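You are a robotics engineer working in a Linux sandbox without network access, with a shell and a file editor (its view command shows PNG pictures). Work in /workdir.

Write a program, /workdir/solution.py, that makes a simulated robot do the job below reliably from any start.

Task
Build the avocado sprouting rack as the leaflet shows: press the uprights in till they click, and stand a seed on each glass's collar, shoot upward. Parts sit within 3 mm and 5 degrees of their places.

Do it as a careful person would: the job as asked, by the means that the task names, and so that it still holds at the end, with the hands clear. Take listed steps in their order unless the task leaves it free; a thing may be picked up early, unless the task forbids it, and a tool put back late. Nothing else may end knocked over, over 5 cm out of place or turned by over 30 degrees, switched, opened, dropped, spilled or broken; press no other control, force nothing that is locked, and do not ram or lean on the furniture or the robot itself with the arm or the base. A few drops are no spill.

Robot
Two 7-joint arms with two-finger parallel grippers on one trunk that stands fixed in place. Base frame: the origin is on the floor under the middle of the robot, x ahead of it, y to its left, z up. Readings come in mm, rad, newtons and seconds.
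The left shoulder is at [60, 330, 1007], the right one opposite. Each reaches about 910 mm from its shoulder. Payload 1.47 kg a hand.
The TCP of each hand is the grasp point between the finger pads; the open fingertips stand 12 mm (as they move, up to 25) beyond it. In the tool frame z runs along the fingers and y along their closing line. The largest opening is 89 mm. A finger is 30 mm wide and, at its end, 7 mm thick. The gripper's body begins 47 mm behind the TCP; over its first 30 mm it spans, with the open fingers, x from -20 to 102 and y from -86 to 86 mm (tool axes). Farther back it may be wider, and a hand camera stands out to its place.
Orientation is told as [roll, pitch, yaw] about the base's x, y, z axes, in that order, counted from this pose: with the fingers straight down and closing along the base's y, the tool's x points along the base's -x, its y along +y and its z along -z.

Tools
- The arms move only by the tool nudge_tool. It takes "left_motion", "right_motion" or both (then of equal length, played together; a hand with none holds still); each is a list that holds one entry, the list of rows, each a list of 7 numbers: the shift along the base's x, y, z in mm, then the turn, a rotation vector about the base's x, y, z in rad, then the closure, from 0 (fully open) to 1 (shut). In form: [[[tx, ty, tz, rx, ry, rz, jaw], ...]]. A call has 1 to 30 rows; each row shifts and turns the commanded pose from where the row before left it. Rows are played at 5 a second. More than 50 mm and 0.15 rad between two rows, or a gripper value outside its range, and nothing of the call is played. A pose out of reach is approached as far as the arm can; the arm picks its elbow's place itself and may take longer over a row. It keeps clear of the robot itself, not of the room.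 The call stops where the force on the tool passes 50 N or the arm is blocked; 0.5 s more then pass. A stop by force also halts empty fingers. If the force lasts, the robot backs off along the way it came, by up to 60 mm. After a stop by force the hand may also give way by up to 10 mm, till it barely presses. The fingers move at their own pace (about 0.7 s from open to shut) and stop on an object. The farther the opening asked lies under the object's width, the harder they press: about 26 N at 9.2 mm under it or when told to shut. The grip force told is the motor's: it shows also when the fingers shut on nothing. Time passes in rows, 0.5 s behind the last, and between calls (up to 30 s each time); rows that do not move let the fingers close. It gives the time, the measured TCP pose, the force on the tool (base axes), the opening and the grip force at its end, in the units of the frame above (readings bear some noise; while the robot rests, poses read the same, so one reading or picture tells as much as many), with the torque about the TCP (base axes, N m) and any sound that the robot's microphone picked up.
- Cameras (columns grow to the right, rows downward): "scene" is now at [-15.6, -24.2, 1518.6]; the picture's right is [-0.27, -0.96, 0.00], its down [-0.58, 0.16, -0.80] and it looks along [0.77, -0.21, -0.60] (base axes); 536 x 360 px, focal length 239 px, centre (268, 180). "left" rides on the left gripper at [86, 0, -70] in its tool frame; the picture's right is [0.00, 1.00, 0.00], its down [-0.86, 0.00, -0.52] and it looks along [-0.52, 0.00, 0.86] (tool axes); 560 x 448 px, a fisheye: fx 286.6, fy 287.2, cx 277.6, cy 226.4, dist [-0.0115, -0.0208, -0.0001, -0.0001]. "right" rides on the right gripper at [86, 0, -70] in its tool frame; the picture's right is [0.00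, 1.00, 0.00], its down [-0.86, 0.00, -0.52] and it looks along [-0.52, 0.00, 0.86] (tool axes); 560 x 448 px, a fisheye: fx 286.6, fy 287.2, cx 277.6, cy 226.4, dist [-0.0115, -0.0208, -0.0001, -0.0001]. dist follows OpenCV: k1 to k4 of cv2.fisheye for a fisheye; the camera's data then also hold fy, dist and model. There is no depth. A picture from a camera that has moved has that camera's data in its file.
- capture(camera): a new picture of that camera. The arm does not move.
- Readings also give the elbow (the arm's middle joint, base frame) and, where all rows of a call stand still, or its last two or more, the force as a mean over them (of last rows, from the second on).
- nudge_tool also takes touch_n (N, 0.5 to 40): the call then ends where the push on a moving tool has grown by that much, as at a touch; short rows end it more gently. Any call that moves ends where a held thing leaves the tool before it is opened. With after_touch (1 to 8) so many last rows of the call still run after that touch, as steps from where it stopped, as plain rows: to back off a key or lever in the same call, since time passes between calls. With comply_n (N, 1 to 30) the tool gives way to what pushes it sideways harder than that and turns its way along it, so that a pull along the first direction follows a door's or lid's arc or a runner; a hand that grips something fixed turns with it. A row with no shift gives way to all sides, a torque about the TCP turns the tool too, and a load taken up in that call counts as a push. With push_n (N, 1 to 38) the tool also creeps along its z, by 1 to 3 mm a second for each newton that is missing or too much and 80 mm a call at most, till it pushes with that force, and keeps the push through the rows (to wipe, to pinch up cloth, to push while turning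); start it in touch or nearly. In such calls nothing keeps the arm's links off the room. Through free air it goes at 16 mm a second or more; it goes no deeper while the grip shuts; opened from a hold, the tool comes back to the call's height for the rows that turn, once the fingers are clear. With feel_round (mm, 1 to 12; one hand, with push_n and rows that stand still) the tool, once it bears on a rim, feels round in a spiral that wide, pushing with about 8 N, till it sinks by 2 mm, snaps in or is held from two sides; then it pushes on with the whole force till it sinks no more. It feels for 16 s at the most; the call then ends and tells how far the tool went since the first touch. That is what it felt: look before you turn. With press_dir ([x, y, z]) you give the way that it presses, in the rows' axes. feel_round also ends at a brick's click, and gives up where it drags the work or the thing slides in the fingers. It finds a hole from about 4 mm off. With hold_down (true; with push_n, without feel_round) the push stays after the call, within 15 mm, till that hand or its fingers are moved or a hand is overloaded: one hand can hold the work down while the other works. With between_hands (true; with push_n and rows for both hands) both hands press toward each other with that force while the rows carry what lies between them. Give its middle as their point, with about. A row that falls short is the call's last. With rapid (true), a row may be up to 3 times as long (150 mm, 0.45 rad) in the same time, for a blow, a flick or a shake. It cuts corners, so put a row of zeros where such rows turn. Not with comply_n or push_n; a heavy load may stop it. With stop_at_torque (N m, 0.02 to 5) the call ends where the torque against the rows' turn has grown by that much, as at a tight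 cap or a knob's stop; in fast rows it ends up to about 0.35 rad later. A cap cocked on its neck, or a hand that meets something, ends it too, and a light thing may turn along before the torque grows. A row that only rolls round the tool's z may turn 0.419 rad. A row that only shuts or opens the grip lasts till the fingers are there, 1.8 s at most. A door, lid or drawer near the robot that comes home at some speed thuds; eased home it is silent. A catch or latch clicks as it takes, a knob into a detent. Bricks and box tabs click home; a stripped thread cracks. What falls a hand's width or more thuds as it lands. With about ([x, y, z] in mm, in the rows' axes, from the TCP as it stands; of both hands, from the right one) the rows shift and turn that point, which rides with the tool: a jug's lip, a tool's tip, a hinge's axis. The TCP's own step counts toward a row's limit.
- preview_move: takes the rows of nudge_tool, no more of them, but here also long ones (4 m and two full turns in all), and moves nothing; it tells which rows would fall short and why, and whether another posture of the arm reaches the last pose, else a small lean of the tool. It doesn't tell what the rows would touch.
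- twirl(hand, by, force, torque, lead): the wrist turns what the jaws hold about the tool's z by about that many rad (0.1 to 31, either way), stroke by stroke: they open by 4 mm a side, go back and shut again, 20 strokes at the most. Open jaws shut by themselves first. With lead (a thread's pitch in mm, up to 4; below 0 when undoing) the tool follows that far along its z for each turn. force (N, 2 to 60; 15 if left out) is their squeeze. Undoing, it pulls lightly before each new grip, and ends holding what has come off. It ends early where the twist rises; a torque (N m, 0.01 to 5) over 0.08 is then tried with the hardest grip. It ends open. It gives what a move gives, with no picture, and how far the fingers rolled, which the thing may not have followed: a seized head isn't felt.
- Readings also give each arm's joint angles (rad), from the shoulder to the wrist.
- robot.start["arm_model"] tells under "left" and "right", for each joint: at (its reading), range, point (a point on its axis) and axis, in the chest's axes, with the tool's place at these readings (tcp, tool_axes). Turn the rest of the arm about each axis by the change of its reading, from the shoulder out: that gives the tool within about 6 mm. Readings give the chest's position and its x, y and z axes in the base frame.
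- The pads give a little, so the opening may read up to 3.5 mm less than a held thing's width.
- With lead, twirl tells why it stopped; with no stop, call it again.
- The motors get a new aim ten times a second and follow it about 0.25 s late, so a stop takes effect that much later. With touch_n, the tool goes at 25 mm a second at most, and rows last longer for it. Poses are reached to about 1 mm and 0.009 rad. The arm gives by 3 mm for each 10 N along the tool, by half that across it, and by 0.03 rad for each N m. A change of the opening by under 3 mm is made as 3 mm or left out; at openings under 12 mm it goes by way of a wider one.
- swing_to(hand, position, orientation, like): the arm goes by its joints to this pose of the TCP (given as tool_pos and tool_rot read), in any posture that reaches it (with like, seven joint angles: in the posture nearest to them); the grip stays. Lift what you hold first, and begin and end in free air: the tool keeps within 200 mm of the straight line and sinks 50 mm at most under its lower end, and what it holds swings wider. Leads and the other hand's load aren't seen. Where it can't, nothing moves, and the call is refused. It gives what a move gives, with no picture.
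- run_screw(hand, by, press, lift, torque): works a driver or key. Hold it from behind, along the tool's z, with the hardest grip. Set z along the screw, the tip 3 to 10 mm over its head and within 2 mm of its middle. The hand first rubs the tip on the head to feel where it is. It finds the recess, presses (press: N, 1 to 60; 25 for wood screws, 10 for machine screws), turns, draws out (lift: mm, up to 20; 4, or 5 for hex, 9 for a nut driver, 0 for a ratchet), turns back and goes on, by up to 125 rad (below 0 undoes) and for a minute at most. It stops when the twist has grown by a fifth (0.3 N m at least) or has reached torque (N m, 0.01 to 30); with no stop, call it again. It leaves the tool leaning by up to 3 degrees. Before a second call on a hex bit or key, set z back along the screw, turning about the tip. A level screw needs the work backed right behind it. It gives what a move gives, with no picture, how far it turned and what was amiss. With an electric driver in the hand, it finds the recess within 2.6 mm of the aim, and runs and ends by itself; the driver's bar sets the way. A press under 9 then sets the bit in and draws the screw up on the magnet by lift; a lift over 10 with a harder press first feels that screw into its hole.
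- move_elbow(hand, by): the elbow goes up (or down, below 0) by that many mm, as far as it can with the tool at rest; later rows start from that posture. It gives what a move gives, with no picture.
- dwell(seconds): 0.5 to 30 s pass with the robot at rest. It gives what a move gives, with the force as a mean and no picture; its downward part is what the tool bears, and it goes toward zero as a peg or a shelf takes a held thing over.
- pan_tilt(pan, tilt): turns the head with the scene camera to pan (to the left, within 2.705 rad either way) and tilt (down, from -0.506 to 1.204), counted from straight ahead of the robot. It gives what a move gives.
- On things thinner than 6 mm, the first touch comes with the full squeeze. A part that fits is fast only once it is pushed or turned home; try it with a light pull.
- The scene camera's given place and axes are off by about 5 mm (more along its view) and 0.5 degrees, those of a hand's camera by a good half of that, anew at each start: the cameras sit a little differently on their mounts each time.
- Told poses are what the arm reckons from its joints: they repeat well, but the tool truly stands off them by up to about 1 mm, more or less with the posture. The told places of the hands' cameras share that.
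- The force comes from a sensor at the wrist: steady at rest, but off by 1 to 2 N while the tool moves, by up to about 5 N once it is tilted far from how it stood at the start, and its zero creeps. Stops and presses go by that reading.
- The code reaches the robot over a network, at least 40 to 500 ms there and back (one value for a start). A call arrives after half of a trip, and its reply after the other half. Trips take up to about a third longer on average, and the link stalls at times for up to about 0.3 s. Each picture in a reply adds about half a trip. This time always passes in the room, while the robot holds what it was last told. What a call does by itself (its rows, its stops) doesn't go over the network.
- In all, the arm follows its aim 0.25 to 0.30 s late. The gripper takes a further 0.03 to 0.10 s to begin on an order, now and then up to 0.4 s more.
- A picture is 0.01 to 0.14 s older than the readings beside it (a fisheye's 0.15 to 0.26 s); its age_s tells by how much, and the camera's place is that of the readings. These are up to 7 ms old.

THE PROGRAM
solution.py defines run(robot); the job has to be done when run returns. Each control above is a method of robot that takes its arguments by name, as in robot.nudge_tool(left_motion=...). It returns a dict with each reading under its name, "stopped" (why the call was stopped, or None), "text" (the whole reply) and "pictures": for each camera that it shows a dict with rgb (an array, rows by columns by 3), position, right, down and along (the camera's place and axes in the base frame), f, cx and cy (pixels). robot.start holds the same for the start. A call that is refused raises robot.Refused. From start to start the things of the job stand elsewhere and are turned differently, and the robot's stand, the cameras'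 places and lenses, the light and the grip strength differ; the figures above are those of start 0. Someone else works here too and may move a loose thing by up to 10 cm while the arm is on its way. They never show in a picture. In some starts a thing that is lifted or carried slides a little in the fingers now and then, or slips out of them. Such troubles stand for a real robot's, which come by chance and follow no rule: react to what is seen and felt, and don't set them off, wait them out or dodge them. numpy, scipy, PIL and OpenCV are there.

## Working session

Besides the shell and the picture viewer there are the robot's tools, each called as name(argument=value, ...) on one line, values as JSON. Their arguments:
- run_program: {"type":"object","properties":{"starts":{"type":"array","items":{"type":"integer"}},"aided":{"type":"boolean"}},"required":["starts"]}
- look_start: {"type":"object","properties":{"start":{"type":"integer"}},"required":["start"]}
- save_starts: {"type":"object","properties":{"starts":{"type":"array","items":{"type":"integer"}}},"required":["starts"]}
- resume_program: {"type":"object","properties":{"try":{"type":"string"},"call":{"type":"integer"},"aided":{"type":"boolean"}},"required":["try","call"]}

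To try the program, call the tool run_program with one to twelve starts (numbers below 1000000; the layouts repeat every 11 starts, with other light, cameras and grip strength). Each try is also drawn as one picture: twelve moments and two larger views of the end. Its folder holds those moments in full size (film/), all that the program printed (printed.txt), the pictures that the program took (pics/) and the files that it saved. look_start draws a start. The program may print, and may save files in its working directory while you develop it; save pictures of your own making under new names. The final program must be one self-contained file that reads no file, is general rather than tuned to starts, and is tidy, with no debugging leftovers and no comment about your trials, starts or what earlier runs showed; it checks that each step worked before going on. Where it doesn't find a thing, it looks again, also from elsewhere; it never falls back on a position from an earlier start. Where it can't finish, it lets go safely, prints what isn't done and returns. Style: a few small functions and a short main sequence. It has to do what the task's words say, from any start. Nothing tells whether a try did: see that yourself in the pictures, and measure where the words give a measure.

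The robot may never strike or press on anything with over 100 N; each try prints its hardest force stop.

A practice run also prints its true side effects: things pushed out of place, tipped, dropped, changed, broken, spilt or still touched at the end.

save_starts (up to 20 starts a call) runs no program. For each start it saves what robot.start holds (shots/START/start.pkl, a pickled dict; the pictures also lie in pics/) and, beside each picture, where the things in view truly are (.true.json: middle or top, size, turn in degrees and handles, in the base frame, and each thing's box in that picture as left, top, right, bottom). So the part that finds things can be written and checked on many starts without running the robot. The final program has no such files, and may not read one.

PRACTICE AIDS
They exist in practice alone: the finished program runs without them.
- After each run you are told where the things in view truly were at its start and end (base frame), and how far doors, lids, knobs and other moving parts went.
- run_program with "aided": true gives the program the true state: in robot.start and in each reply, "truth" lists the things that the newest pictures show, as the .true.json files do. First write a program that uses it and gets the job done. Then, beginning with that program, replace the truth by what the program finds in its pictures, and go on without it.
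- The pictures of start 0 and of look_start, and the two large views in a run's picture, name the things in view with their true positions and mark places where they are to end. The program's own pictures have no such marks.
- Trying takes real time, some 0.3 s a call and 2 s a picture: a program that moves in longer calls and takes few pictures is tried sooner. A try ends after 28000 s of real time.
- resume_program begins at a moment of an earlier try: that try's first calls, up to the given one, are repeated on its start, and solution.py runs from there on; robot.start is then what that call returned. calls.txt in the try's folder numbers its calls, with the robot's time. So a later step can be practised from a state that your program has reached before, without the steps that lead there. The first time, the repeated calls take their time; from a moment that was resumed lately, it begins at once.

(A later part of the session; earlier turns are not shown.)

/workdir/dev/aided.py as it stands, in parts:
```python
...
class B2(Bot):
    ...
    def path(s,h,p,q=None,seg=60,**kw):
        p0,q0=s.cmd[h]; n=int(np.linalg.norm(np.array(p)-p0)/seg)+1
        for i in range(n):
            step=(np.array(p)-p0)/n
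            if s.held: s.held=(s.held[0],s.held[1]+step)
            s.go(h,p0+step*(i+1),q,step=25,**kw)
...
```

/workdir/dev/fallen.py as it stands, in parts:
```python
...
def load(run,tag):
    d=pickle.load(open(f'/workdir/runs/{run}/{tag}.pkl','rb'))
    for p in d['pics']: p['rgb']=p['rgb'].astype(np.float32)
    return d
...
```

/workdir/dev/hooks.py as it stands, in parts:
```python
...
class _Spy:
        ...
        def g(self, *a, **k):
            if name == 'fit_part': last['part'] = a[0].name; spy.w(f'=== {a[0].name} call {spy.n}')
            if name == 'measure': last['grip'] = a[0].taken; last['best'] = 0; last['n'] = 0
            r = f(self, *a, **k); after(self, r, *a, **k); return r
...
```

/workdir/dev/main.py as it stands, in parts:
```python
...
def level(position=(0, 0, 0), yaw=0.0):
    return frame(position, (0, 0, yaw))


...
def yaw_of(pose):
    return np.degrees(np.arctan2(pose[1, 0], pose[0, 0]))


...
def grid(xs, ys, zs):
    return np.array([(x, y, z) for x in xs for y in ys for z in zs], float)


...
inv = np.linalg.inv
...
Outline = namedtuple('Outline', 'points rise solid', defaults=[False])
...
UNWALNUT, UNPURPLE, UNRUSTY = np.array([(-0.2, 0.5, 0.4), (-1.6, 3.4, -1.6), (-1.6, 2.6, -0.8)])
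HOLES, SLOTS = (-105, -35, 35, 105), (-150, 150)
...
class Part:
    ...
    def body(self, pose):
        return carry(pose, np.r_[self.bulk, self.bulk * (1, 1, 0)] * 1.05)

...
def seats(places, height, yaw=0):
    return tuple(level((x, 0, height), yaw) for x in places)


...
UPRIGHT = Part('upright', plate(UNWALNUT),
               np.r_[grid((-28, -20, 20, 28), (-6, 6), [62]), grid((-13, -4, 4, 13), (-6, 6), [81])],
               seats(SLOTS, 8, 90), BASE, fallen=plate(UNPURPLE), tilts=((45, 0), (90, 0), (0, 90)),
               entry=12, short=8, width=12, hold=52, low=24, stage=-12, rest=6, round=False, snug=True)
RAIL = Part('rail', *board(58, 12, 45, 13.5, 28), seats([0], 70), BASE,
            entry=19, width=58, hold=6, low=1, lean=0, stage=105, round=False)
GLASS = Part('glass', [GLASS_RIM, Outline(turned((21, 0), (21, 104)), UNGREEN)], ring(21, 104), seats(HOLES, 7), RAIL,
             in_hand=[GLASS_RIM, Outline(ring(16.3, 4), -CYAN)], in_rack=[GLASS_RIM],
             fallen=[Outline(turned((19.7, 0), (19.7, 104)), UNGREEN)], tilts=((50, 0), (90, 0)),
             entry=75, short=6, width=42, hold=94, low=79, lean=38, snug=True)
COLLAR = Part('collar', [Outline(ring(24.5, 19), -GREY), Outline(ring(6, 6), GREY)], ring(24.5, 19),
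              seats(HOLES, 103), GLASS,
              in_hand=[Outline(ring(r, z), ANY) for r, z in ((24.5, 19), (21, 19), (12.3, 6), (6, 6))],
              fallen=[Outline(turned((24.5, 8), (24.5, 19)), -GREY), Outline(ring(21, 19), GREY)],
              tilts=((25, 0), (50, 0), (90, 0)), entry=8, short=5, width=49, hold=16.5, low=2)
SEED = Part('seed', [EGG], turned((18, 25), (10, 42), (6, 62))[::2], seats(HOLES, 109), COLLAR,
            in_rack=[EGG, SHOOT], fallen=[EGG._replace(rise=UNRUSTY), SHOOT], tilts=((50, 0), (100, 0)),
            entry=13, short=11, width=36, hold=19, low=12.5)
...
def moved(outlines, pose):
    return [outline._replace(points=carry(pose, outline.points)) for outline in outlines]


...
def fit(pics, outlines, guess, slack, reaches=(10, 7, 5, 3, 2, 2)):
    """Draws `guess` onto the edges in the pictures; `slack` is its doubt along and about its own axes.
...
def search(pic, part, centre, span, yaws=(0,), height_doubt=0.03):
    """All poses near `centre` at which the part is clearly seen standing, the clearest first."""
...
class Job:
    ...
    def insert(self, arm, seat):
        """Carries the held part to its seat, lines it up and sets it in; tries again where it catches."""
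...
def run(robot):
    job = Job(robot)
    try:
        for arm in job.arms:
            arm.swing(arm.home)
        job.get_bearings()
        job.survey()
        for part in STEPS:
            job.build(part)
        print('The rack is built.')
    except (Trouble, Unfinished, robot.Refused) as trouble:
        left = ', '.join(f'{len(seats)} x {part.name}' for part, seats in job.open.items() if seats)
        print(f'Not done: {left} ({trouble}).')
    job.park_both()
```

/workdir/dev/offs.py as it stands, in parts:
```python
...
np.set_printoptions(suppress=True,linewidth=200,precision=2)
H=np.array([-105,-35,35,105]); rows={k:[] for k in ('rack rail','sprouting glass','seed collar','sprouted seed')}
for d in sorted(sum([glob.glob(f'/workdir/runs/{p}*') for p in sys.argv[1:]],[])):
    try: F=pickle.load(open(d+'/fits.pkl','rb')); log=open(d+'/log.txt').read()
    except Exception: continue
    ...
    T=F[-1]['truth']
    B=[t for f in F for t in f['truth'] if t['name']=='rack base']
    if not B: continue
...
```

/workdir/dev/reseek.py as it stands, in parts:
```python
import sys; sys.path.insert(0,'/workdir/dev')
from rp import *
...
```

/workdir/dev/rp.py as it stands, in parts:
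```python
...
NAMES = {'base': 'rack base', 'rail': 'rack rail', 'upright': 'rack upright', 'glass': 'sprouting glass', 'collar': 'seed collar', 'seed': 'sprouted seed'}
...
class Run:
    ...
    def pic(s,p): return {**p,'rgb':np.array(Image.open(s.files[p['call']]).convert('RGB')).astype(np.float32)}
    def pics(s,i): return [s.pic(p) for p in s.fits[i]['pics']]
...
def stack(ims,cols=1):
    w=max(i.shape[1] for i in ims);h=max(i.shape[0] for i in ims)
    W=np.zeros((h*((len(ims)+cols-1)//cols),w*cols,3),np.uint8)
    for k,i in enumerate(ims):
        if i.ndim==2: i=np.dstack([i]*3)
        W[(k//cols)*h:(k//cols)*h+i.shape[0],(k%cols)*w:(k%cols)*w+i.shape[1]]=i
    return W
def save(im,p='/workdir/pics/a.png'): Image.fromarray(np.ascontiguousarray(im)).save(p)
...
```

```bash
cd /workdir; ls runs | grep -E "^0(29|3)" | tr '\n' ' '; echo; sed -n '/=== seed/,$p' runs/041_start110/log.txt | sed 's/ j\[[^]]*\]//' | cut -c1-200 | grep -v swing | head -60; grep -l "/7 true" runs/0[23]*/log.txt
```

```text
029_start25 029_start26 029_start27 029_start28 029_start29 029_start30 029_start31 029_start32 029_start33 029_start34 029_start35 029_start36 030_start32 031_start32 032_start32 033_start25 033_start26 033_start27 033_start31 034_start28 034_start29 034_start30 034_start32 034_start33 034_start34 034_start35 034_start36 034_start37 034_start38 034_start39 034_start40 035_start41 035_start42 035_start43 035_start44 036_start45 036_start46 036_start47 036_start48 037_start47 037_start48 037_start49 037_start50 038_start51 038_start52 038_start53 039_start100 039_start101 039_start102 039_start103 039_start104 039_start105 
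=== seed call 253
PLAN right lean 18 take [ 818.5 -298.   752.6] 0 put 10 open 18
  .254 477.4 r n14 d[ 111.1 -126.6  -68. ]  -> [812.8, -298.2, 851.8] F[1.0, 0.3, 0.5] w54.5 
    fit#68 pick pics [255] share 0.99 moved [-0.6  0.3  0. ] [ 0. -0.  0.]
  .256 478.7 r n3 d[-0.9  0.4 -5.9]  -> [811.1, -298.2, 846.3] F[1.1, 0.3, 0.6] w54.5 
  .257 481.5 r n11 d[  0.    0.  -53.5] touch -> [811.7, -297.9, 792.9] F[1.2, 0.2, 0.7] w54.5 
    fit#69 pick pics [258] share 0.58 moved [-0.5  0.   0. ] [-0. -0.  0.]
  .259 483.3 r n1 d[0. 0. 0.]  -> [811.2, -298.1, 792.4] F[1.2, 0.1, 0.6] w36.3 
PICK seed err [-0.5  1.3 -1.4] tilt 0.0/0 true [818.0, -299.0, 785.0] yaw 10.0
  .260 487.9 r n20 d[-185.5  337.3  151.6]  -> [625.5, 39.0, 943.4] F[1.1, 0.2, 0.2] w36.3 
    fit#70 sight_rack pics [261] share 1.00 moved [1.6 0.  0. ] [-0.  0. -0.]
MEASURE seed 0.00 err [-0.3  0.1 -1.4] tilt 0.1/0  | slid [-0.  0.  0.] [-0. -0.  0.] | rack 1.00 err [-0.2  0.2 -1.9] 
  .262 490.0 r n7 d[ 70.    1.8 -24.8]  -> [695.4, 40.4, 919.1] F[1.0, 0.2, 0.2] w36.3 
  .263 492.7 r n14 d[  0.    0.  -26.9] touch -> [695.6, 40.9, 904.4] F[1.0, 0.2, 1.2] w36.3 ["stopped in row 11 (right hand): the force on the tool changed by as much as was asked; the commanded pose
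LOWER True 3.0 [1.  0.2 1.2] err [-1.2  1.  -1.4] tilt 0.3/0 true [703.0, 41.0, 897.0] yaw 21.0
  .264 493.7 r n1 d[0. 0. 0.]  -> [695.6, 40.8, 904.1] F[1.0, 0.1, 0.5] w45.9 
  .265 495.2 r n4 d[ 0.   0.  69.5]  -> [695.3, 40.6, 974.3] F[1.2, -0.1, 0.4] w45.9 
    fit#71 seated pics [266] share 0.93 moved [ 1.2 -0.9  0.7] [-0.2 -1.9  0.1]
SEATED True seed 0.93 [ 1.2 -0.9  0.7] [-0.2 -1.9  0.1] err [-1.2  0.2 -1.4] tilt 0.0/0 true [703.0, 42.0, 894.0] yaw 20.0
=== seed call 266
PLAN right lean 12 take [ 751.1 -368.7  752.6] 0 put 0 open 18
  .267 501.3 r n19 d[  51.2 -409.7 -122.5]  -> [747.2, -369.0, 850.8] F[0.7, 0.0, 0.2] w54.1 
    fit#72 pick pics [268] share 0.97 moved [-0.9  0.2  0. ] [ 0. -0. -0.]
  .269 502.6 r n3 d[-1.   0.3 -5.8]  -> [745.8, -368.7, 845.1] F[0.8, 0.2, 0.5] w54.1 
  .270 505.5 r n11 d[  0.    0.  -53.4] touch -> [745.9, -368.6, 791.1] F[0.8, 0.3, 0.2] w54.1 
    fit#73 pick pics [271] share 0.76 moved [-0.3  0.1  0. ] [ 0. -0.  0.]
  .272 507.3 r n1 d[0. 0. 0.]  -> [746.0, -368.5, 791.5] F[0.9, 0.3, 0.3] w36.3 
PICK seed err [-0.1  0.6 -1.4] tilt 0.0/0 true [750.0, -369.0, 785.0] yaw -40.0
  .273 509.9 r n20 d[-117.9  340.7  151.6]  -> [715.8, -281.6, 967.6] F[0.8, 0.2, 0.4] w0.0 ['heard: thud', 'stopped in row 9 (right hand): the held thing left the tool; the commanded pose is now the 
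  .274 511.1 r n1 d[0. 0. 0.]  -> [715.8, -281.8, 967.3] F[0.9, 0.2, 0.3] w45.5 
  .275 512.4 r n4 d[ 0.   0.  69.5]  -> [715.9, -281.7, 1036.7] F[0.9, 0.3, -0.1] w45.5 
PRINT Trying again: the right arm was stopped in row 9 (right hand): the held thing left the tool; the commanded pose is now the measured one.
  .276 516.2 r n15 d[-315.8 -188.4  -17.1]  -> [400.2, -469.6, 1020.4] F[0.8, 0.1, 0.4] w59.7 
    fit#74 seated pics [278] share 0.00 moved [0. 0. 0.] [-10. -10.  -0.]
  .279 521.8 l n19 d[ 241.9 -427.9  -17.3]  -> [641.2, 42.5, 1002.0] F[0.8, -0.3, 0.5] w88.8 
    fit#75 seated pics [280] share 0.96 moved [-1.2 -0.4  0.1] [ 1.5 -0.2  0. ]
SEATED True seed 0.96 [-1.2 -0.4  0.1] [ 1.5 -0.2  0. ] err [-1.2  0.2 -1.4] tilt 0.0/0 true [703.0, 42.0, 894.0] yaw 20.0
  .281 526.6 l n19 d[-241.6  427.8   17.6]  -> [399.4, 470.5, 1019.5] F[0.5, -0.3, 0.0] w60.1 
  .283 531.2 r n14 d[309.5 108.2 -17.8]  -> [710.2, -362.1, 1001.7] F[1.6, 0.7, 0.5] w88.8 
  .285 533.7 r n9 d[ -0.3 160.1   0.2]  -> [710.3, -201.9, 1002.8] F[1.7, 0.7, 0.5] w88.8 
  .287 536.0 r n8 d[-90.1 -80.1  -0.1]  -> [619.3, -281.4, 1001.8] F[1.7, 0.9, 0.5] w88.8 
MATCHES 0.89[ 689. -378.  772.]t100 0.89[ 689. -378.  771.]t101 0.77[ 689. -375.  779.]t64
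SOUGHT seed call 288 cpu 98 err [2.4 1.3 1.6] tilt 99.7/101 true [687.0, -379.0, 770.0] yaw -40.0
  .289 569.7 r n13 d[-219.5 -188.2   17.6]  -> [399.9, -470.4, 1019.8] F[0.9, 0.2, 0.3] w59.7 
    fit#76 standing pics [284, 286, 288] share 0.89 moved [-0. -0. -0.] [ 0. -0.  0.]
STANDING False
RESCUE right L 65 take lean -35 askew 137 put [591.9 -62.9 752.6] tilt 0 askew 4 cpu 101
  .291 574.8 r n4 d[ 0.   0.  -7.3]  -> [400.0, -470.1, 1012.9] F[0.9, 0.2, 0.7] w59.7 
  .295 584.7 r n7 d[   0.4    0.5 -127.8]  -> [691.2, -375.7, 884.6] F[1.0, -0.1, 0.3] w53.5 
  .296 587.7 r n12 d[ -0.2  -0.3 -56. ] touch -> [690.7, -376.1, 828.0] F[1.0, -0.2, 0.1] w53.5 
  .297 588.9 r n3 d[0. 0. 0.]  -> [690.9, -376.2, 828.1] F[1.0, -0.2, 0.1] w53.5 
    fit#77 stand_up pics [298] share 0.77 moved [-1.4 -0.7  0. ] [ 0.  -0.   0.1]
  .299 590.2 r n3 d[-1.6 -0.8  0.1]  -> [689.5, -376.9, 828.5] F[1.0, -0.1, 0.2] w53.5 
  .300 593.6 r n14 d[  0.   0. -40.] touch -> [689.7, -377.2, 788.4] F[1.0, -0.2, 0.1] w53.5 
LOWER False -9.2 [ 1.  -0.2  0.1] None
  .301 595.3 r n1 d[0. 0. 0.]  -> [689.5, -377.3, 788.1] F[1.0, 0.0, 0.0] w36.0 
  .302 597.7 r n9 d[  0.4  -0.  224. ]  -> [689.5, -377.1, 1011.6] F[1.1, -0.1, -0.1] w36.0 
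  .306 605.8 r n5 d[ -0.2   0.3 -68.1]  -> [578.2, -70.4, 944.7] F[1.1, 1.3, -0.3] w36.0 
  .307 612.4 r n30 d[  -0.    -0.1 -145.8] touch -> [578.0, -70.2, 797.7] F[1.1, 1.2, -0.4] w36.0 
  .308 613.2 r n1 d[-0.  -0.  -4.9] touch -> [578.0, -70.4, 792.3] F[1.2, 1.1, -0.4] w36.0 
runs/021_start7/log.txt
```

```bash
cd /workdir; cat > dev/offs2.py <<'E'
import sys, glob, pickle, re, numpy as np
sys.path.insert(0,'/workdir/dev')
from main import *
np.set_printoptions(suppress=True,linewidth=200,precision=2)
def vec(s): return np.array([float(x) for x in s.replace(',',' ').split()])
NM={'glass':'sprouting glass','collar':'seed collar','seed':'sprouted seed','rail':'rack rail'}
PAR={'glass':'rack rail','collar':'sprouting glass','seed':'seed collar','rail':'rack base'}
res={k:[] for k in NM}
for d in sorted(sum([glob.glob(f'/workdir/runs/{p}*') for p in sys.argv[1:]],[])):
    try: F=pickle.load(open(d+'/fits.pkl','rb')); log=open(d+'/log.txt').read()
    except Exception: continue
    if 'The rack is built' not in log: continue
    for blk in log.split('=== ')[1:]:
        part=blk.split()[0]
        if part not in NM or 'PRINT Trying' in blk: continue
        try:
            side=re.search(r'PLAN (\w+) lean (\d+).* put (-?\d+)',blk)
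            pick=vec(re.search(r'PICK \w+ err \[([^\]]*)\]',blk).group(1))
            m=re.findall(r'MEASURE \w+ \S+ err \[([^\]]*)\].*rack \S+ err \[([^\]]*)\]',blk)[-1]; held,rack=vec(m[0]),vec(m[1])
            l=re.findall(r'LOWER True (\S+) .*err \[([^\]]*)\].*true \[([^\]]*)\]',blk)[-1]; lerr,ltrue=vec(l[1]),vec(l[2])
            s=re.search(r'SEATED True \w+ \S+ .* err \[([^\]]*)\].*true \[([^\]]*)\]',blk); serr,strue=vec(s.group(1)),vec(s.group(2))
            f=F[int(re.search(r'fit#(\d+) seated',blk).group(1))]
        except Exception as e: continue
        goal=serr+strue; miss=lerr+ltrue-goal
        seen=(f['result'][0][:3,3]-f['guess'][:3,3])
        par=min((t for t in f['truth'] if t['name']==PAR[part]),key=lambda t:np.linalg.norm(np.array(t['centre'])-strue),default=None)
        if par is None: continue
        off=strue[:2]-par['centre'][:2] if part!='glass' else (-serr+rack)[:2]
        res[part].append(np.r_[side.group(1)=='left',off,miss[:2],pick[:2],held[:2],rack[:2],lerr[:2],seen[:2],(strue-ltrue)[:2],pick[2],float(l[0])])
for part,r in res.items():
    r=np.array(r); print('==',part,len(r))
    for arm in (0,1):
        a=r[r[:,0]==arm]
        if len(a)<3: continue
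        print(' arm','RL'[arm],len(a))
        for i,n in enumerate('off miss pick held rack lower seen release z/touch'.split()):
            v=a[:,1+2*i:3+2*i]; print(f'   {n:8}mean',v.mean(0),'sd',v.std(0),'corr with off',np.array([np.corrcoef(v[:,k],a[:,1+k])[0,1] for k in (0,1)]))
E
python3 dev/offs2.py 029 033 034 041 2>/dev/null
```

```text
== glass 4
 arm L 4
   off     mean [-0.03  0.  ] sd [0.11 0.  ] corr with off [ 1. nan]
   miss    mean [-0.17  0.1 ] sd [0.54 0.16] corr with off [0.35  nan]
   pick    mean [-0.3  -0.62] sd [0.32 0.28] corr with off [0.87  nan]
   held    mean [-0.67 -0.1 ] sd [0.33 0.14] corr with off [0.29  nan]
   rack    mean [-0.57  0.4 ] sd [0.19 0.19] corr with off [-0.33   nan]
   lower   mean [-0.73  0.25] sd [0.38 0.41] corr with off [0.04  nan]
   seen    mean [-0.17  0.06] sd [0.28 0.09] corr with off [0.59  nan]
   release mean [ 0.   -0.25] sd [0.   0.43] corr with off [nan nan]
   z/touch mean [-1.4   0.12] sd [0.   0.13] corr with off [nan nan]
== collar 4
 arm R 4
   off     mean [ 0.75 -0.25] sd [0.43 0.83] corr with off [1. 1.]
   miss    mean [0.23 0.18] sd [0.24 0.3 ] corr with off [0.3  0.97]
   pick    mean [-0.65  0.55] sd [0.5  0.18] corr with off [-0.75 -0.59]
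   held    mean [-0.45  0.42] sd [0.23 0.22] corr with off [ 0.38 -0.24]
   rack    mean [-0.12  0.2 ] sd [0.52 0.39] corr with off [0.98 0.92]
   lower   mean [-0.65  0.62] sd [0.21 0.19] corr with off [ 0.7 -0.9]
   seen    mean [-0.37  0.38] sd [0.49 0.26] corr with off [-0.36  0.68]
   release mean [0. 0.] sd [0. 0.] corr with off [nan nan]
   z/touch mean [-1.9  2.4] sd [0.   0.16] corr with off [  nan -0.95]
== seed 4
 arm R 4
   off     mean [0. 0.] sd [1.   1.22] corr with off [1. 1.]
   miss    mean [0.18 0.05] sd [0.18 0.15] corr with off [0.14 0.14]
   pick    mean [0.1  1.18] sd [0.46 0.18] corr with off [-0.65  0.46]
   held    mean [-0.17  0.17] sd [0.29 0.08] corr with off [-0.76  0.74]
   rack    mean [-0.37  0.6 ] sd [0.2  0.37] corr with off [ 0.86 -0.61]
   lower   mean [-0.2   0.65] sd [0.68 0.32] corr with off [-0.44  0.64]
   seen    mean [-0.01  0.16] sd [0.84 1.21] corr with off [0.87 0.79]
   release mean [0.   0.25] sd [0.71 1.3 ] corr with off [0.71 0.94]
   z/touch mean [-1.4  2.6] sd [0.   0.32] corr with off [  nan -0.65]
== rail 1
```

```bash
cd /workdir; for r in 029_start25 034_start34; do sed -n '/=== seed/,$p' runs/$r/log.txt | grep -vE "^  \." | cut -c1-170 | head -9; done
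```

```text
=== seed call 345
RESCUE right L 15 take lean 15 askew 1 put [584.2  69.4 753.4] tilt 0 askew 4 cpu 153
LOWER False -8.7 [ 0.6 -0.4 -0.1] None
LOWER True -1.1 [0.9 0.  0.1] err [-1.  -1.7 -0.7] tilt 0.2/1 true [586.0, 72.0, 785.0] yaw 3.0
=== seed call 365
PLAN left lean 10 take [584.2  69.4 753.4] -37 put 3
    fit#96 pick pics [367] share 0.97 moved [-0.   2.5 -0. ] [-0.  0. -0.]
    fit#97 pick pics [370] share 0.71 moved [ 0.9 -0.7 -0. ] [ 0.  0. -0.]
PICK seed err [-1.1 -2.6 -0.6] tilt 0.0/1 true [587.0, 73.0, 785.0] yaw 3.0
=== seed call 253
PLAN right lean 16 take [ 767.4 -378.4  752.6] 0 put 13
    fit#63 pick pics [255] share 1.00 moved [-0.2 -0.3  0. ] [ 0.  0. -0.]
    fit#64 pick pics [258] share 0.85 moved [-0.2  0.1 -0. ] [0. 0. 0.]
PICK seed err [ 0.   0.4 -1.4] tilt 0.0/0 true [767.0, -379.0, 785.0] yaw -37.0
    fit#65 sight_rack pics [261] share 1.00 moved [-0.2 -2.9  0. ] [-0.  0.  0.]
MEASURE seed 0.00 err [-0.4  0.3 -1.8] tilt 0.2/1  | slid [-0.  0.  0.] [ 0. -0. -0.] | rack 1.00 err [ 0.2  0.1 -1.9] 
LOWER True 2.8 [ 0.9 -0.5  1.6] err [-1.   0.  -1.6] tilt 0.3/0 true [703.0, 29.0, 897.0] yaw -23.0
    fit#66 check_seated pics [266] share 1.00 moved [-0.1  0.4  0.2] [ 0.5 -1.7  0.1]
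```

```bash
cd /workdir; cat > dev/offs3.py <<'E'
import sys, glob, pickle, re, numpy as np
np.set_printoptions(suppress=True,linewidth=200,precision=2)
def vec(s): return np.array([float(x) for x in s.replace(',',' ').split()])
NM={'collar':'seed collar','seed':'sprouted seed'}
PAR={'collar':'sprouting glass','seed':'seed collar'}
res={k:[] for k in NM}
for d in sorted(sum([glob.glob(f'/workdir/runs/{p}*') for p in sys.argv[1:]],[])):
    try: F=pickle.load(open(d+'/fits.pkl','rb')); log=open(d+'/log.txt').read()
    except Exception: continue
    if 'The rack is built' not in log: continue
    T=[t for f in F[-12:] for t in f['truth']][::-1]
    def near(name,p): return np.array(next(t for t in T if t['name']==name and np.linalg.norm(np.array(t['centre'][:2])-p[:2])<20 and t['centre'][2]>810)['centre'])
    for blk in log.split('=== ')[1:]:
        part=blk.split()[0]
        if part not in NM or 'PRINT Trying' in blk or 'RESCUE' in blk: continue
        try:
            side=re.search(r'PLAN (\w+) lean (\d+).* put (-?\d+)',blk)
            l=re.findall(r'LOWER True (\S+) .*err \[([^\]]*)\].*true \[([^\]]*)\]',blk)[-1]; lerr,ltrue=vec(l[1]),vec(l[2])
            m=re.findall(r'MEASURE \w+ \S+ err \[([^\]]*)\].*rack \S+ err \[([^\]]*)\]',blk)[-1]; held,rack=vec(m[0]),vec(m[1])
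            end=near(NM[part],ltrue); par=near(PAR[part],ltrue)
        except Exception as e: continue
        a=np.radians(float(side.group(3))); R=np.array([[np.cos(a),np.sin(a)],[-np.sin(a),np.cos(a)]])
        res[part].append(np.r_[side.group(1)=='left',R@(end-par)[:2],R@(ltrue-par)[:2],R@(end-ltrue)[:2],R@held[:2],R@rack[:2],R@lerr[:2],ltrue[2]-end[2],float(side.group(2))])
for part,r in res.items():
    r=np.array(r); print('==',part,len(r))
    for arm in (0,1):
        a=r[r[:,0]==arm]
        if len(a)<3: continue
        print(' arm','RL'[arm],len(a))
        for i,n in enumerate('end touch release held rack lower drop/lean'.split()):
            v=a[:,1+2*i:3+2*i]; print(f'   {n:9}mean',v.mean(0),'sd',v.std(0))
        for h in np.unique(a[:,-2]): s=a[a[:,-2]==h]; print('   drop',h,len(s),'release mean',s[:,5:7].mean(0),'rms',np.sqrt((s[:,5:7]**2).mean(0)))
E
python3 dev/offs3.py 029 033 034 041
```

```text
== collar 80
 arm R 80
   end      mean [ 0.15 -0.22] sd [0.64 0.66]
   touch    mean [ 0.12 -0.16] sd [0.66 0.68]
   release  mean [ 0.02 -0.06] sd [0.34 0.36]
   held     mean [-0.15 -0.05] sd [0.47 0.53]
   rack     mean [-0.32 -0.07] sd [0.53 0.77]
   lower    mean [-0.15  0.  ] sd [0.52 0.58]
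   drop/leanmean [ 0.06 14.32] sd [0.24 5.65]
   drop 0.0 75 release mean [ 0.03 -0.07] rms [0.35 0.36]
   drop 1.0 5 release mean [-0.13  0.15] rms [0.29 0.34]
== seed 80
 arm R 76
   end      mean [-0.29  0.4 ] sd [0.72 0.73]
   touch    mean [-0.23  0.3 ] sd [0.79 0.62]
   release  mean [-0.06  0.1 ] sd [0.55 0.74]
   held     mean [ 0.24 -0.14] sd [0.67 0.63]
   rack     mean [-0.17  0.08] sd [0.46 0.68]
   lower    mean [ 0.27 -0.12] sd [0.66 0.62]
   drop/leanmean [ 2.76 14.76] sd [2.05 4.19]
   drop 1.0 9 release mean [-0.05  0.01] rms [0.36 0.65]
   drop 2.0 44 release mean [0.04 0.21] rms [0.46 0.69]
   drop 3.0 15 release mean [0.04 0.01] rms [0.37 0.63]
   drop 8.0 4 release mean [-1.23 -1.01] rms [1.48 1.6 ]
   drop 9.0 4 release mean [-0.5  0.5] rms [0.71 0.71]
 arm L 4
   end      mean [-0.  0.] sd [1.   0.01]
   touch    mean [0.25 0.27] sd [2.27 0.46]
   release  mean [-0.25 -0.26] sd [1.63 0.46]
   held     mean [-0.47 -0.24] sd [1.25 0.46]
   rack     mean [0.05 0.23] sd [0.56 0.35]
   lower    mean [-0.47 -0.29] sd [1.57 0.51]
   drop/leanmean [ 8. 10.] sd [0. 0.]
   drop 8.0 4 release mean [-0.25 -0.26] rms [1.65 0.53]
```

```bash
cd /workdir; cat > dev/offs4.py <<'E'
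import sys, glob, pickle, re, numpy as np
np.set_printoptions(suppress=True,linewidth=200,precision=2)
H=np.array([-105,-35,35,105]); names=('sprouting glass','seed collar','sprouted seed'); A=[]
for d in sorted(sum([glob.glob(f'/workdir/runs/{p}*') for p in sys.argv[1:]],[])):
    try: F=pickle.load(open(d+'/fits.pkl','rb')); log=open(d+'/log.txt').read()
    except Exception: continue
    if 'The rack is built' not in log: continue
    T=[t for f in F for t in f['truth']][::-1]
    b=next(t for t in T if t['name']=='rack base'); r=next(t for t in T if t['name']=='rack rail')
    def at(name,p): return np.array(next(t for t in T if t['name']==name and np.linalg.norm(np.array(t['centre'][:2])-p[:2])<20 and t['centre'][2]>810)['centre'][:2])
    yaw=float(re.findall(r'BEARINGS \[[^\]]*\] \[\s*\S+\s+\S+\s+(\S+?)\s*\]',log)[-1]); a=np.radians(yaw)
    u=np.array([np.cos(a),np.sin(a)]); S=[b['centre'][:2]+h*u for h in H]
    P=np.array([[at(n,s)-s for s in S] for n in names]); rail=np.array(r['centre'][:2])-b['centre'][:2]
    A.append(np.concatenate([np.tile(rail,(1,4,1)),P]))
    D=np.diff(A[-1],axis=0).mean(1)
    print(d.split('/')[-1].ljust(13),'rail',rail,'g-r',D[0],'c-g',D[1],'s-c',D[2],'| s-b',P[2].mean(0),'max',np.linalg.norm(P[2],axis=1).max().round(1))
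A=np.array(A); D=np.diff(A,axis=1)
for i,n in enumerate(('g-r','c-g','s-c')): print(n,'mean',D[:,i].mean((0,1)),'between',D[:,i].mean(1).std(0),'within',np.sqrt(D[:,i].var(1,ddof=1).mean(0)))
for i,n in enumerate(('r-b','g-b','c-b','s-b')): print(n,'mean',A[:,i].mean((0,1)),'sd',A[:,i].std((0,1)),'between',A[:,i].mean(1).std(0),'within',np.sqrt(A[:,i].var(1,ddof=1).mean(0)),'>2.5:',(np.linalg.norm(A[:,i],axis=-1)>2.5).sum(),'>3:',(np.linalg.norm(A[:,i],axis=-1)>3).sum(),'of',A[:,i,:,0].size)
E
python3 dev/offs4.py 029 033 034 041
```

```text
029_start26   rail [0. 0.] g-r [ 0.5  -0.75] c-g [-0.25  0.25] s-c [ 0.  -0.5] | s-b [ 0.25 -1.  ] max 2.7
029_start28   rail [1. 0.] g-r [-0.5  0.5] c-g [ 0.75 -0.5 ] s-c [-0.25  0.25] | s-b [1.   0.25] max 2.7
029_start35   rail [0. 1.] g-r [ 0.75 -0.5 ] c-g [0.   0.25] s-c [-0.25  0.5 ] | s-b [0.5  1.25] max 2.1
033_start25   rail [ 0. -1.] g-r [0.  0.5] c-g [ 0. -1.] s-c [-0.25  0.  ] | s-b [-0.25 -1.5 ] max 2.3
033_start26   rail [-1.  0.] g-r [0.75 0.  ] c-g [-0.5 -0.5] s-c [-0.25  0.5 ] | s-b [-1.  0.] max 2.1
033_start27   rail [0. 1.] g-r [ 0.25 -0.25] c-g [0. 0.] s-c [-0.5  0.5] | s-b [-0.25  1.25] max 1.9
033_start31   rail [1. 0.] g-r [ 0.25 -0.25] c-g [0.  0.5] s-c [-0.25  0.5 ] | s-b [1.   0.75] max 2.0
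034_start28   rail [0. 1.] g-r [0.25 0.75] c-g [ 0.75 -0.75] s-c [-0.5  0. ] | s-b [0.5 1. ] max 2.5
034_start29   rail [1. 0.] g-r [0. 0.] c-g [0.   0.25] s-c [-0.5  0.5] | s-b [0.5  0.75] max 2.0
034_start30   rail [0. 1.] g-r [ 0.25 -0.25] c-g [ 0.5  -0.25] s-c [-0.75  0.5 ] | s-b [0. 1.] max 2.1
034_start32   rail [0. 1.] g-r [ 0.25 -0.25] c-g [0.75 0.  ] s-c [-1.25  0.5 ] | s-b [-0.25  1.25] max 2.0
034_start33   rail [1. 1.] g-r [-0.25  0.  ] c-g [0.5 0. ] s-c [0.  0.5] | s-b [1.25 1.5 ] max 2.8
034_start34   rail [1. 1.] g-r [-0.25 -0.5 ] c-g [1. 0.] s-c [0.5  0.25] | s-b [2.25 0.75] max 3.3
034_start35   rail [0. 0.] g-r [1.   0.25] c-g [ 0.5  -0.25] s-c [-0.25  0.75] | s-b [1.25 0.75] max 2.1
034_start36   rail [0. 0.] g-r [ 0.   -0.75] c-g [ 0.   -0.25] s-c [-0.25  0.  ] | s-b [-0.25 -1.  ] max 2.0
034_start37   rail [-1.  1.] g-r [ 0.5  -0.25] c-g [0.   0.75] s-c [-0.5  1. ] | s-b [-1.   2.5] max 3.2
034_start38   rail [-1.  1.] g-r [0.75 0.  ] c-g [0.5 0.5] s-c [-0.5   0.25] | s-b [-0.25  1.75] max 3.1
034_start39   rail [-1.  1.] g-r [ 0.5  -0.25] c-g [0. 0.] s-c [-0.5   0.75] | s-b [-1.   1.5] max 2.4
034_start40   rail [0. 1.] g-r [ 1.25 -0.5 ] c-g [0.25 0.25] s-c [0.  0.5] | s-b [1.5  1.25] max 2.9
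041_start110  rail [0. 0.] g-r [0. 0.] c-g [0.75 0.  ] s-c [0. 0.] | s-b [0.75 0.  ] max 2.2
g-r mean [ 0.31 -0.12] between [0.43 0.39] within [0.65 0.49]
c-g mean [ 0.28 -0.04] between [0.39 0.42] within [0.63 0.53]
s-c mean [-0.31  0.36] between [0.34 0.33] within [0.75 0.73]
r-b mean [0.05 0.5 ] sd [0.67 0.59] between [0.67 0.59] within [0. 0.] >2.5: 0 >3: 0 of 80
g-b mean [0.36 0.38] sd [0.77 0.75] between [0.53 0.61] within [0.65 0.49] >2.5: 0 >3: 0 of 80
c-b mean [0.64 0.34] sd [0.91 0.91] between [0.71 0.76] within [0.65 0.58] >2.5: 0 >3: 0 of 80
s-b mean [0.33 0.7 ] sd [1.18 1.21] between [0.87 0.97] within [0.93 0.83] >2.5: 10 >3: 4 of 80
```

```bash
cd /workdir; cat > dev/a.py <<'E'
from rp import *
r=Run('041')
idx=[i for i,f in enumerate(r.fits) if f['who']=='sight_rack' and f['part'] in ('glass','collar','seed')]
print(idx,[r.fits[i]['part'] for i in idx])
ims=[r.pics(i)[0]['rgb'].astype(np.uint8)[::-1,::-1] for i in [idx[k] for k in (0,2,4,5,8,9)]]
save(stack(ims,3))
E
python3 dev/a.py
```

```text
[30, 35, 40, 45, 50, 55, 60, 65, 70, 80, 84, 88] ['glass', 'glass', 'glass', 'glass', 'collar', 'collar', 'collar', 'collar', 'seed', 'seed', 'seed', 'seed']
```

View /workdir/pics/a.png

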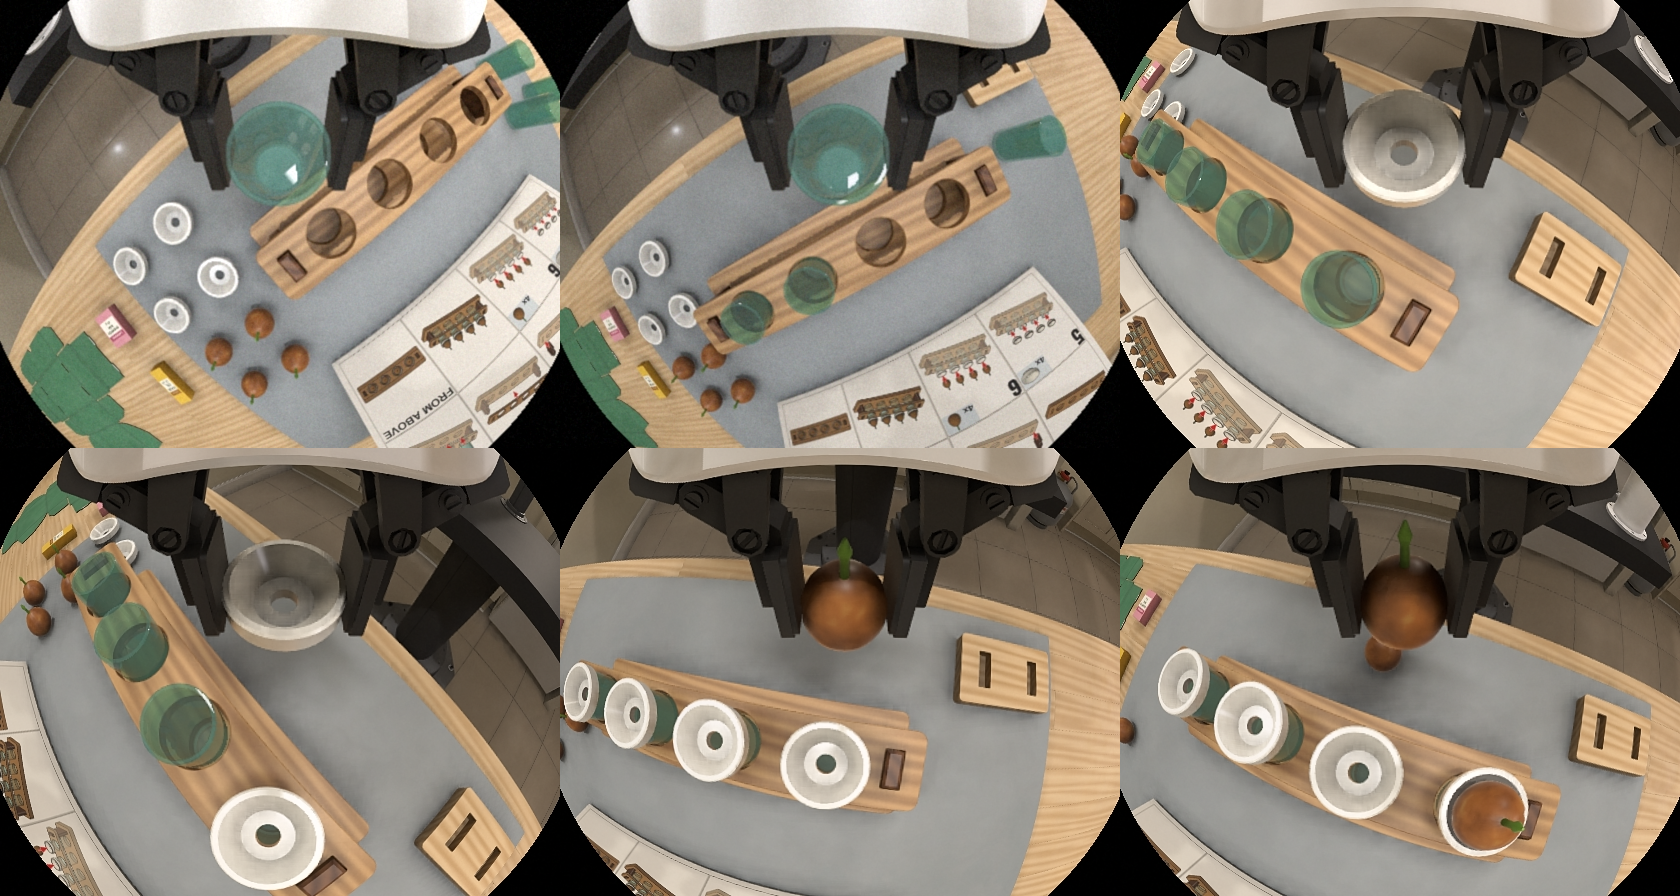

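```bash
cd /workdir; cat > dev/stack.py <<'E'
from rp import *
import re
from multiprocessing import Pool
np.set_printoptions(precision=2)
TABS=[o for s in UPRIGHT.seats for o in moved([Outline(grid((-13,13),(-6,6),(74,81)),UNWALNUT)],s)]
def one(d):
    out=[]
    try: r=Run(d.split('/')[-1]); log=open(d+'/log.txt').read()
    except Exception: return out
    if 'The rack is built' not in log: return out
    for i,f in enumerate(r.fits):
        if f['who']!='sight_rack' or f['part'] not in ('collar','seed'): continue
        part={'collar':COLLAR,'seed':SEED}[f['part']]
        T={n:[t for t in f['truth'] if t['name']==NAMES[n]] for n in NAMES}
        if not T['base'] or not T['rail']: continue
        b=np.array(T['base'][0]['centre']); g=f['guess']
        x=(inv(g)@np.r_[b,1])[0]; k=int(np.argmin(np.abs(np.array(HOLES)+x))); under=part.on.seats[k]
        base=g@inv(under); pic=r.pics(i)[0]; par=f['result'][0]
        tp=min(T[part.on.name],key=lambda t:np.linalg.norm(np.array(t['centre'][:2])-g[:2,3]))
        bodies=[GLASS.body(base@s) for s in GLASS.seats]+[COLLAR.body(base@s) for s in COLLAR.seats if part is SEED]
        pic2={**pic,'blockers':pic['blockers']+bodies}
        slack=(3,3,0.5,0.1,0.1,0.7)
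        rail,s1=fit([pic2],RAIL.outlines[:1],base@RAIL.seats[0],slack); rail=rail@inv(RAIL.seats[0])
        both,s2=fit([pic2],moved(RAIL.outlines[:1],RAIL.seats[0])+TABS,base,slack)
        full,s3=fit([pic2],RAIL.outlines,base@RAIL.seats[0],slack); full=full@inv(RAIL.seats[0])
        row=[]
        for s in part.on.seats:
            p,sh=fit([pic],part.on.in_rack,base@s,(3,3,0.1,0.01,0.01,0.01))
            if sh>0.6 and abs(s[0,3]-under[0,3])<80: row.append((p@inv(s))[:2,3])
        rowm=np.mean(row,0) if row else (par@inv(under))[:2,3]
        tb=level((*b[:2],base[2,3]),yaw_of(full))
        true=np.array(tp['centre'][:2])-(tb@under)[:2,3]
        out.append(np.r_[part is SEED,k,true,*[par[:2,3]-(X@under)[:2,3] for X in (rail,both,full)],(par@inv(under))[:2,3]-rowm,s1,s2,s3])
    return out
if __name__=='__main__':
    ds=sorted(sum([glob.glob(f'/workdir/runs/{p}*') for p in ('029','033','034','041')],[]))
    A=np.array(sum(Pool(4).map(one,ds),[])); np.save('/tmp/stack.npy',A)
    for k,n in enumerate(('glass','collar')):
        a=A[A[:,0]==k]; t=a[:,2:4]; print(n,len(a),'true offset mean',t.mean(0),'sd',t.std(0),'shares',a[:,-3:].mean(0),a[:,-3:].min(0))
        for j,m in enumerate(('outer','outer+tabs','full','row')):
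            e=a[:,4+2*j:6+2*j]; print('  ',m.ljust(11),'est mean',e.mean(0),'sd',e.std(0),'| left after full',(t-e).mean(0),(t-e).std(0),'| after half',(t-e/2).mean(0),(t-e/2).std(0))
E
nproc; time python3 dev/stack.py
```

```text
2
glass 80 true offset mean [0.16 0.34] sd [0.74 0.72] shares [0.77 0.75 0.77] [0.62 0.61 0.61]
   outer       est mean [ 0.26 -0.84] sd [0.53 2.17] | left after full [-0.1   1.18] [0.72 2.24] | after half [0.03 0.76] [0.68 1.26]
   outer+tabs  est mean [ 0.34 -0.08] sd [0.52 0.66] | left after full [-0.18  0.41] [0.68 0.73] | after half [-0.01  0.37] [0.66 0.64]
   full        est mean [ 0.27 -0.21] sd [0.5  0.67] | left after full [-0.11  0.54] [0.68 0.81] | after half [0.02 0.44] [0.67 0.69]
   row         est mean [0.06 0.02] sd [0.28 0.24] | left after full [0.1  0.31] [0.75 0.64] | after half [0.13 0.32] [0.73 0.67]
collar 80 true offset mean [1.01 0.28] sd [1.15 0.95] shares [0.58 0.59 0.6 ] [0.33 0.37 0.34]
   outer       est mean [-0.27 -0.28] sd [1.45 0.74] | left after full [1.29 0.56] [2.06 0.75] | after half [1.15 0.42] [1.51 0.77]
   outer+tabs  est mean [-0.1  -0.28] sd [1.29 0.8 ] | left after full [1.11 0.56] [1.84 0.76] | after half [1.06 0.42] [1.4  0.76]
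   full        est mean [-0.08 -0.24] sd [1.24 0.73] | left after full [1.09 0.52] [1.8  0.72] | after half [1.05 0.4 ] [1.38 0.76]
   row         est mean [-0.    0.06] sd [0.37 0.39] | left after full [1.02 0.22] [1.11 0.83] | after half [1.02 0.25] [1.12 0.87]
real	0m12.090s
user	0m23.060s
sys	0m0.314s
```

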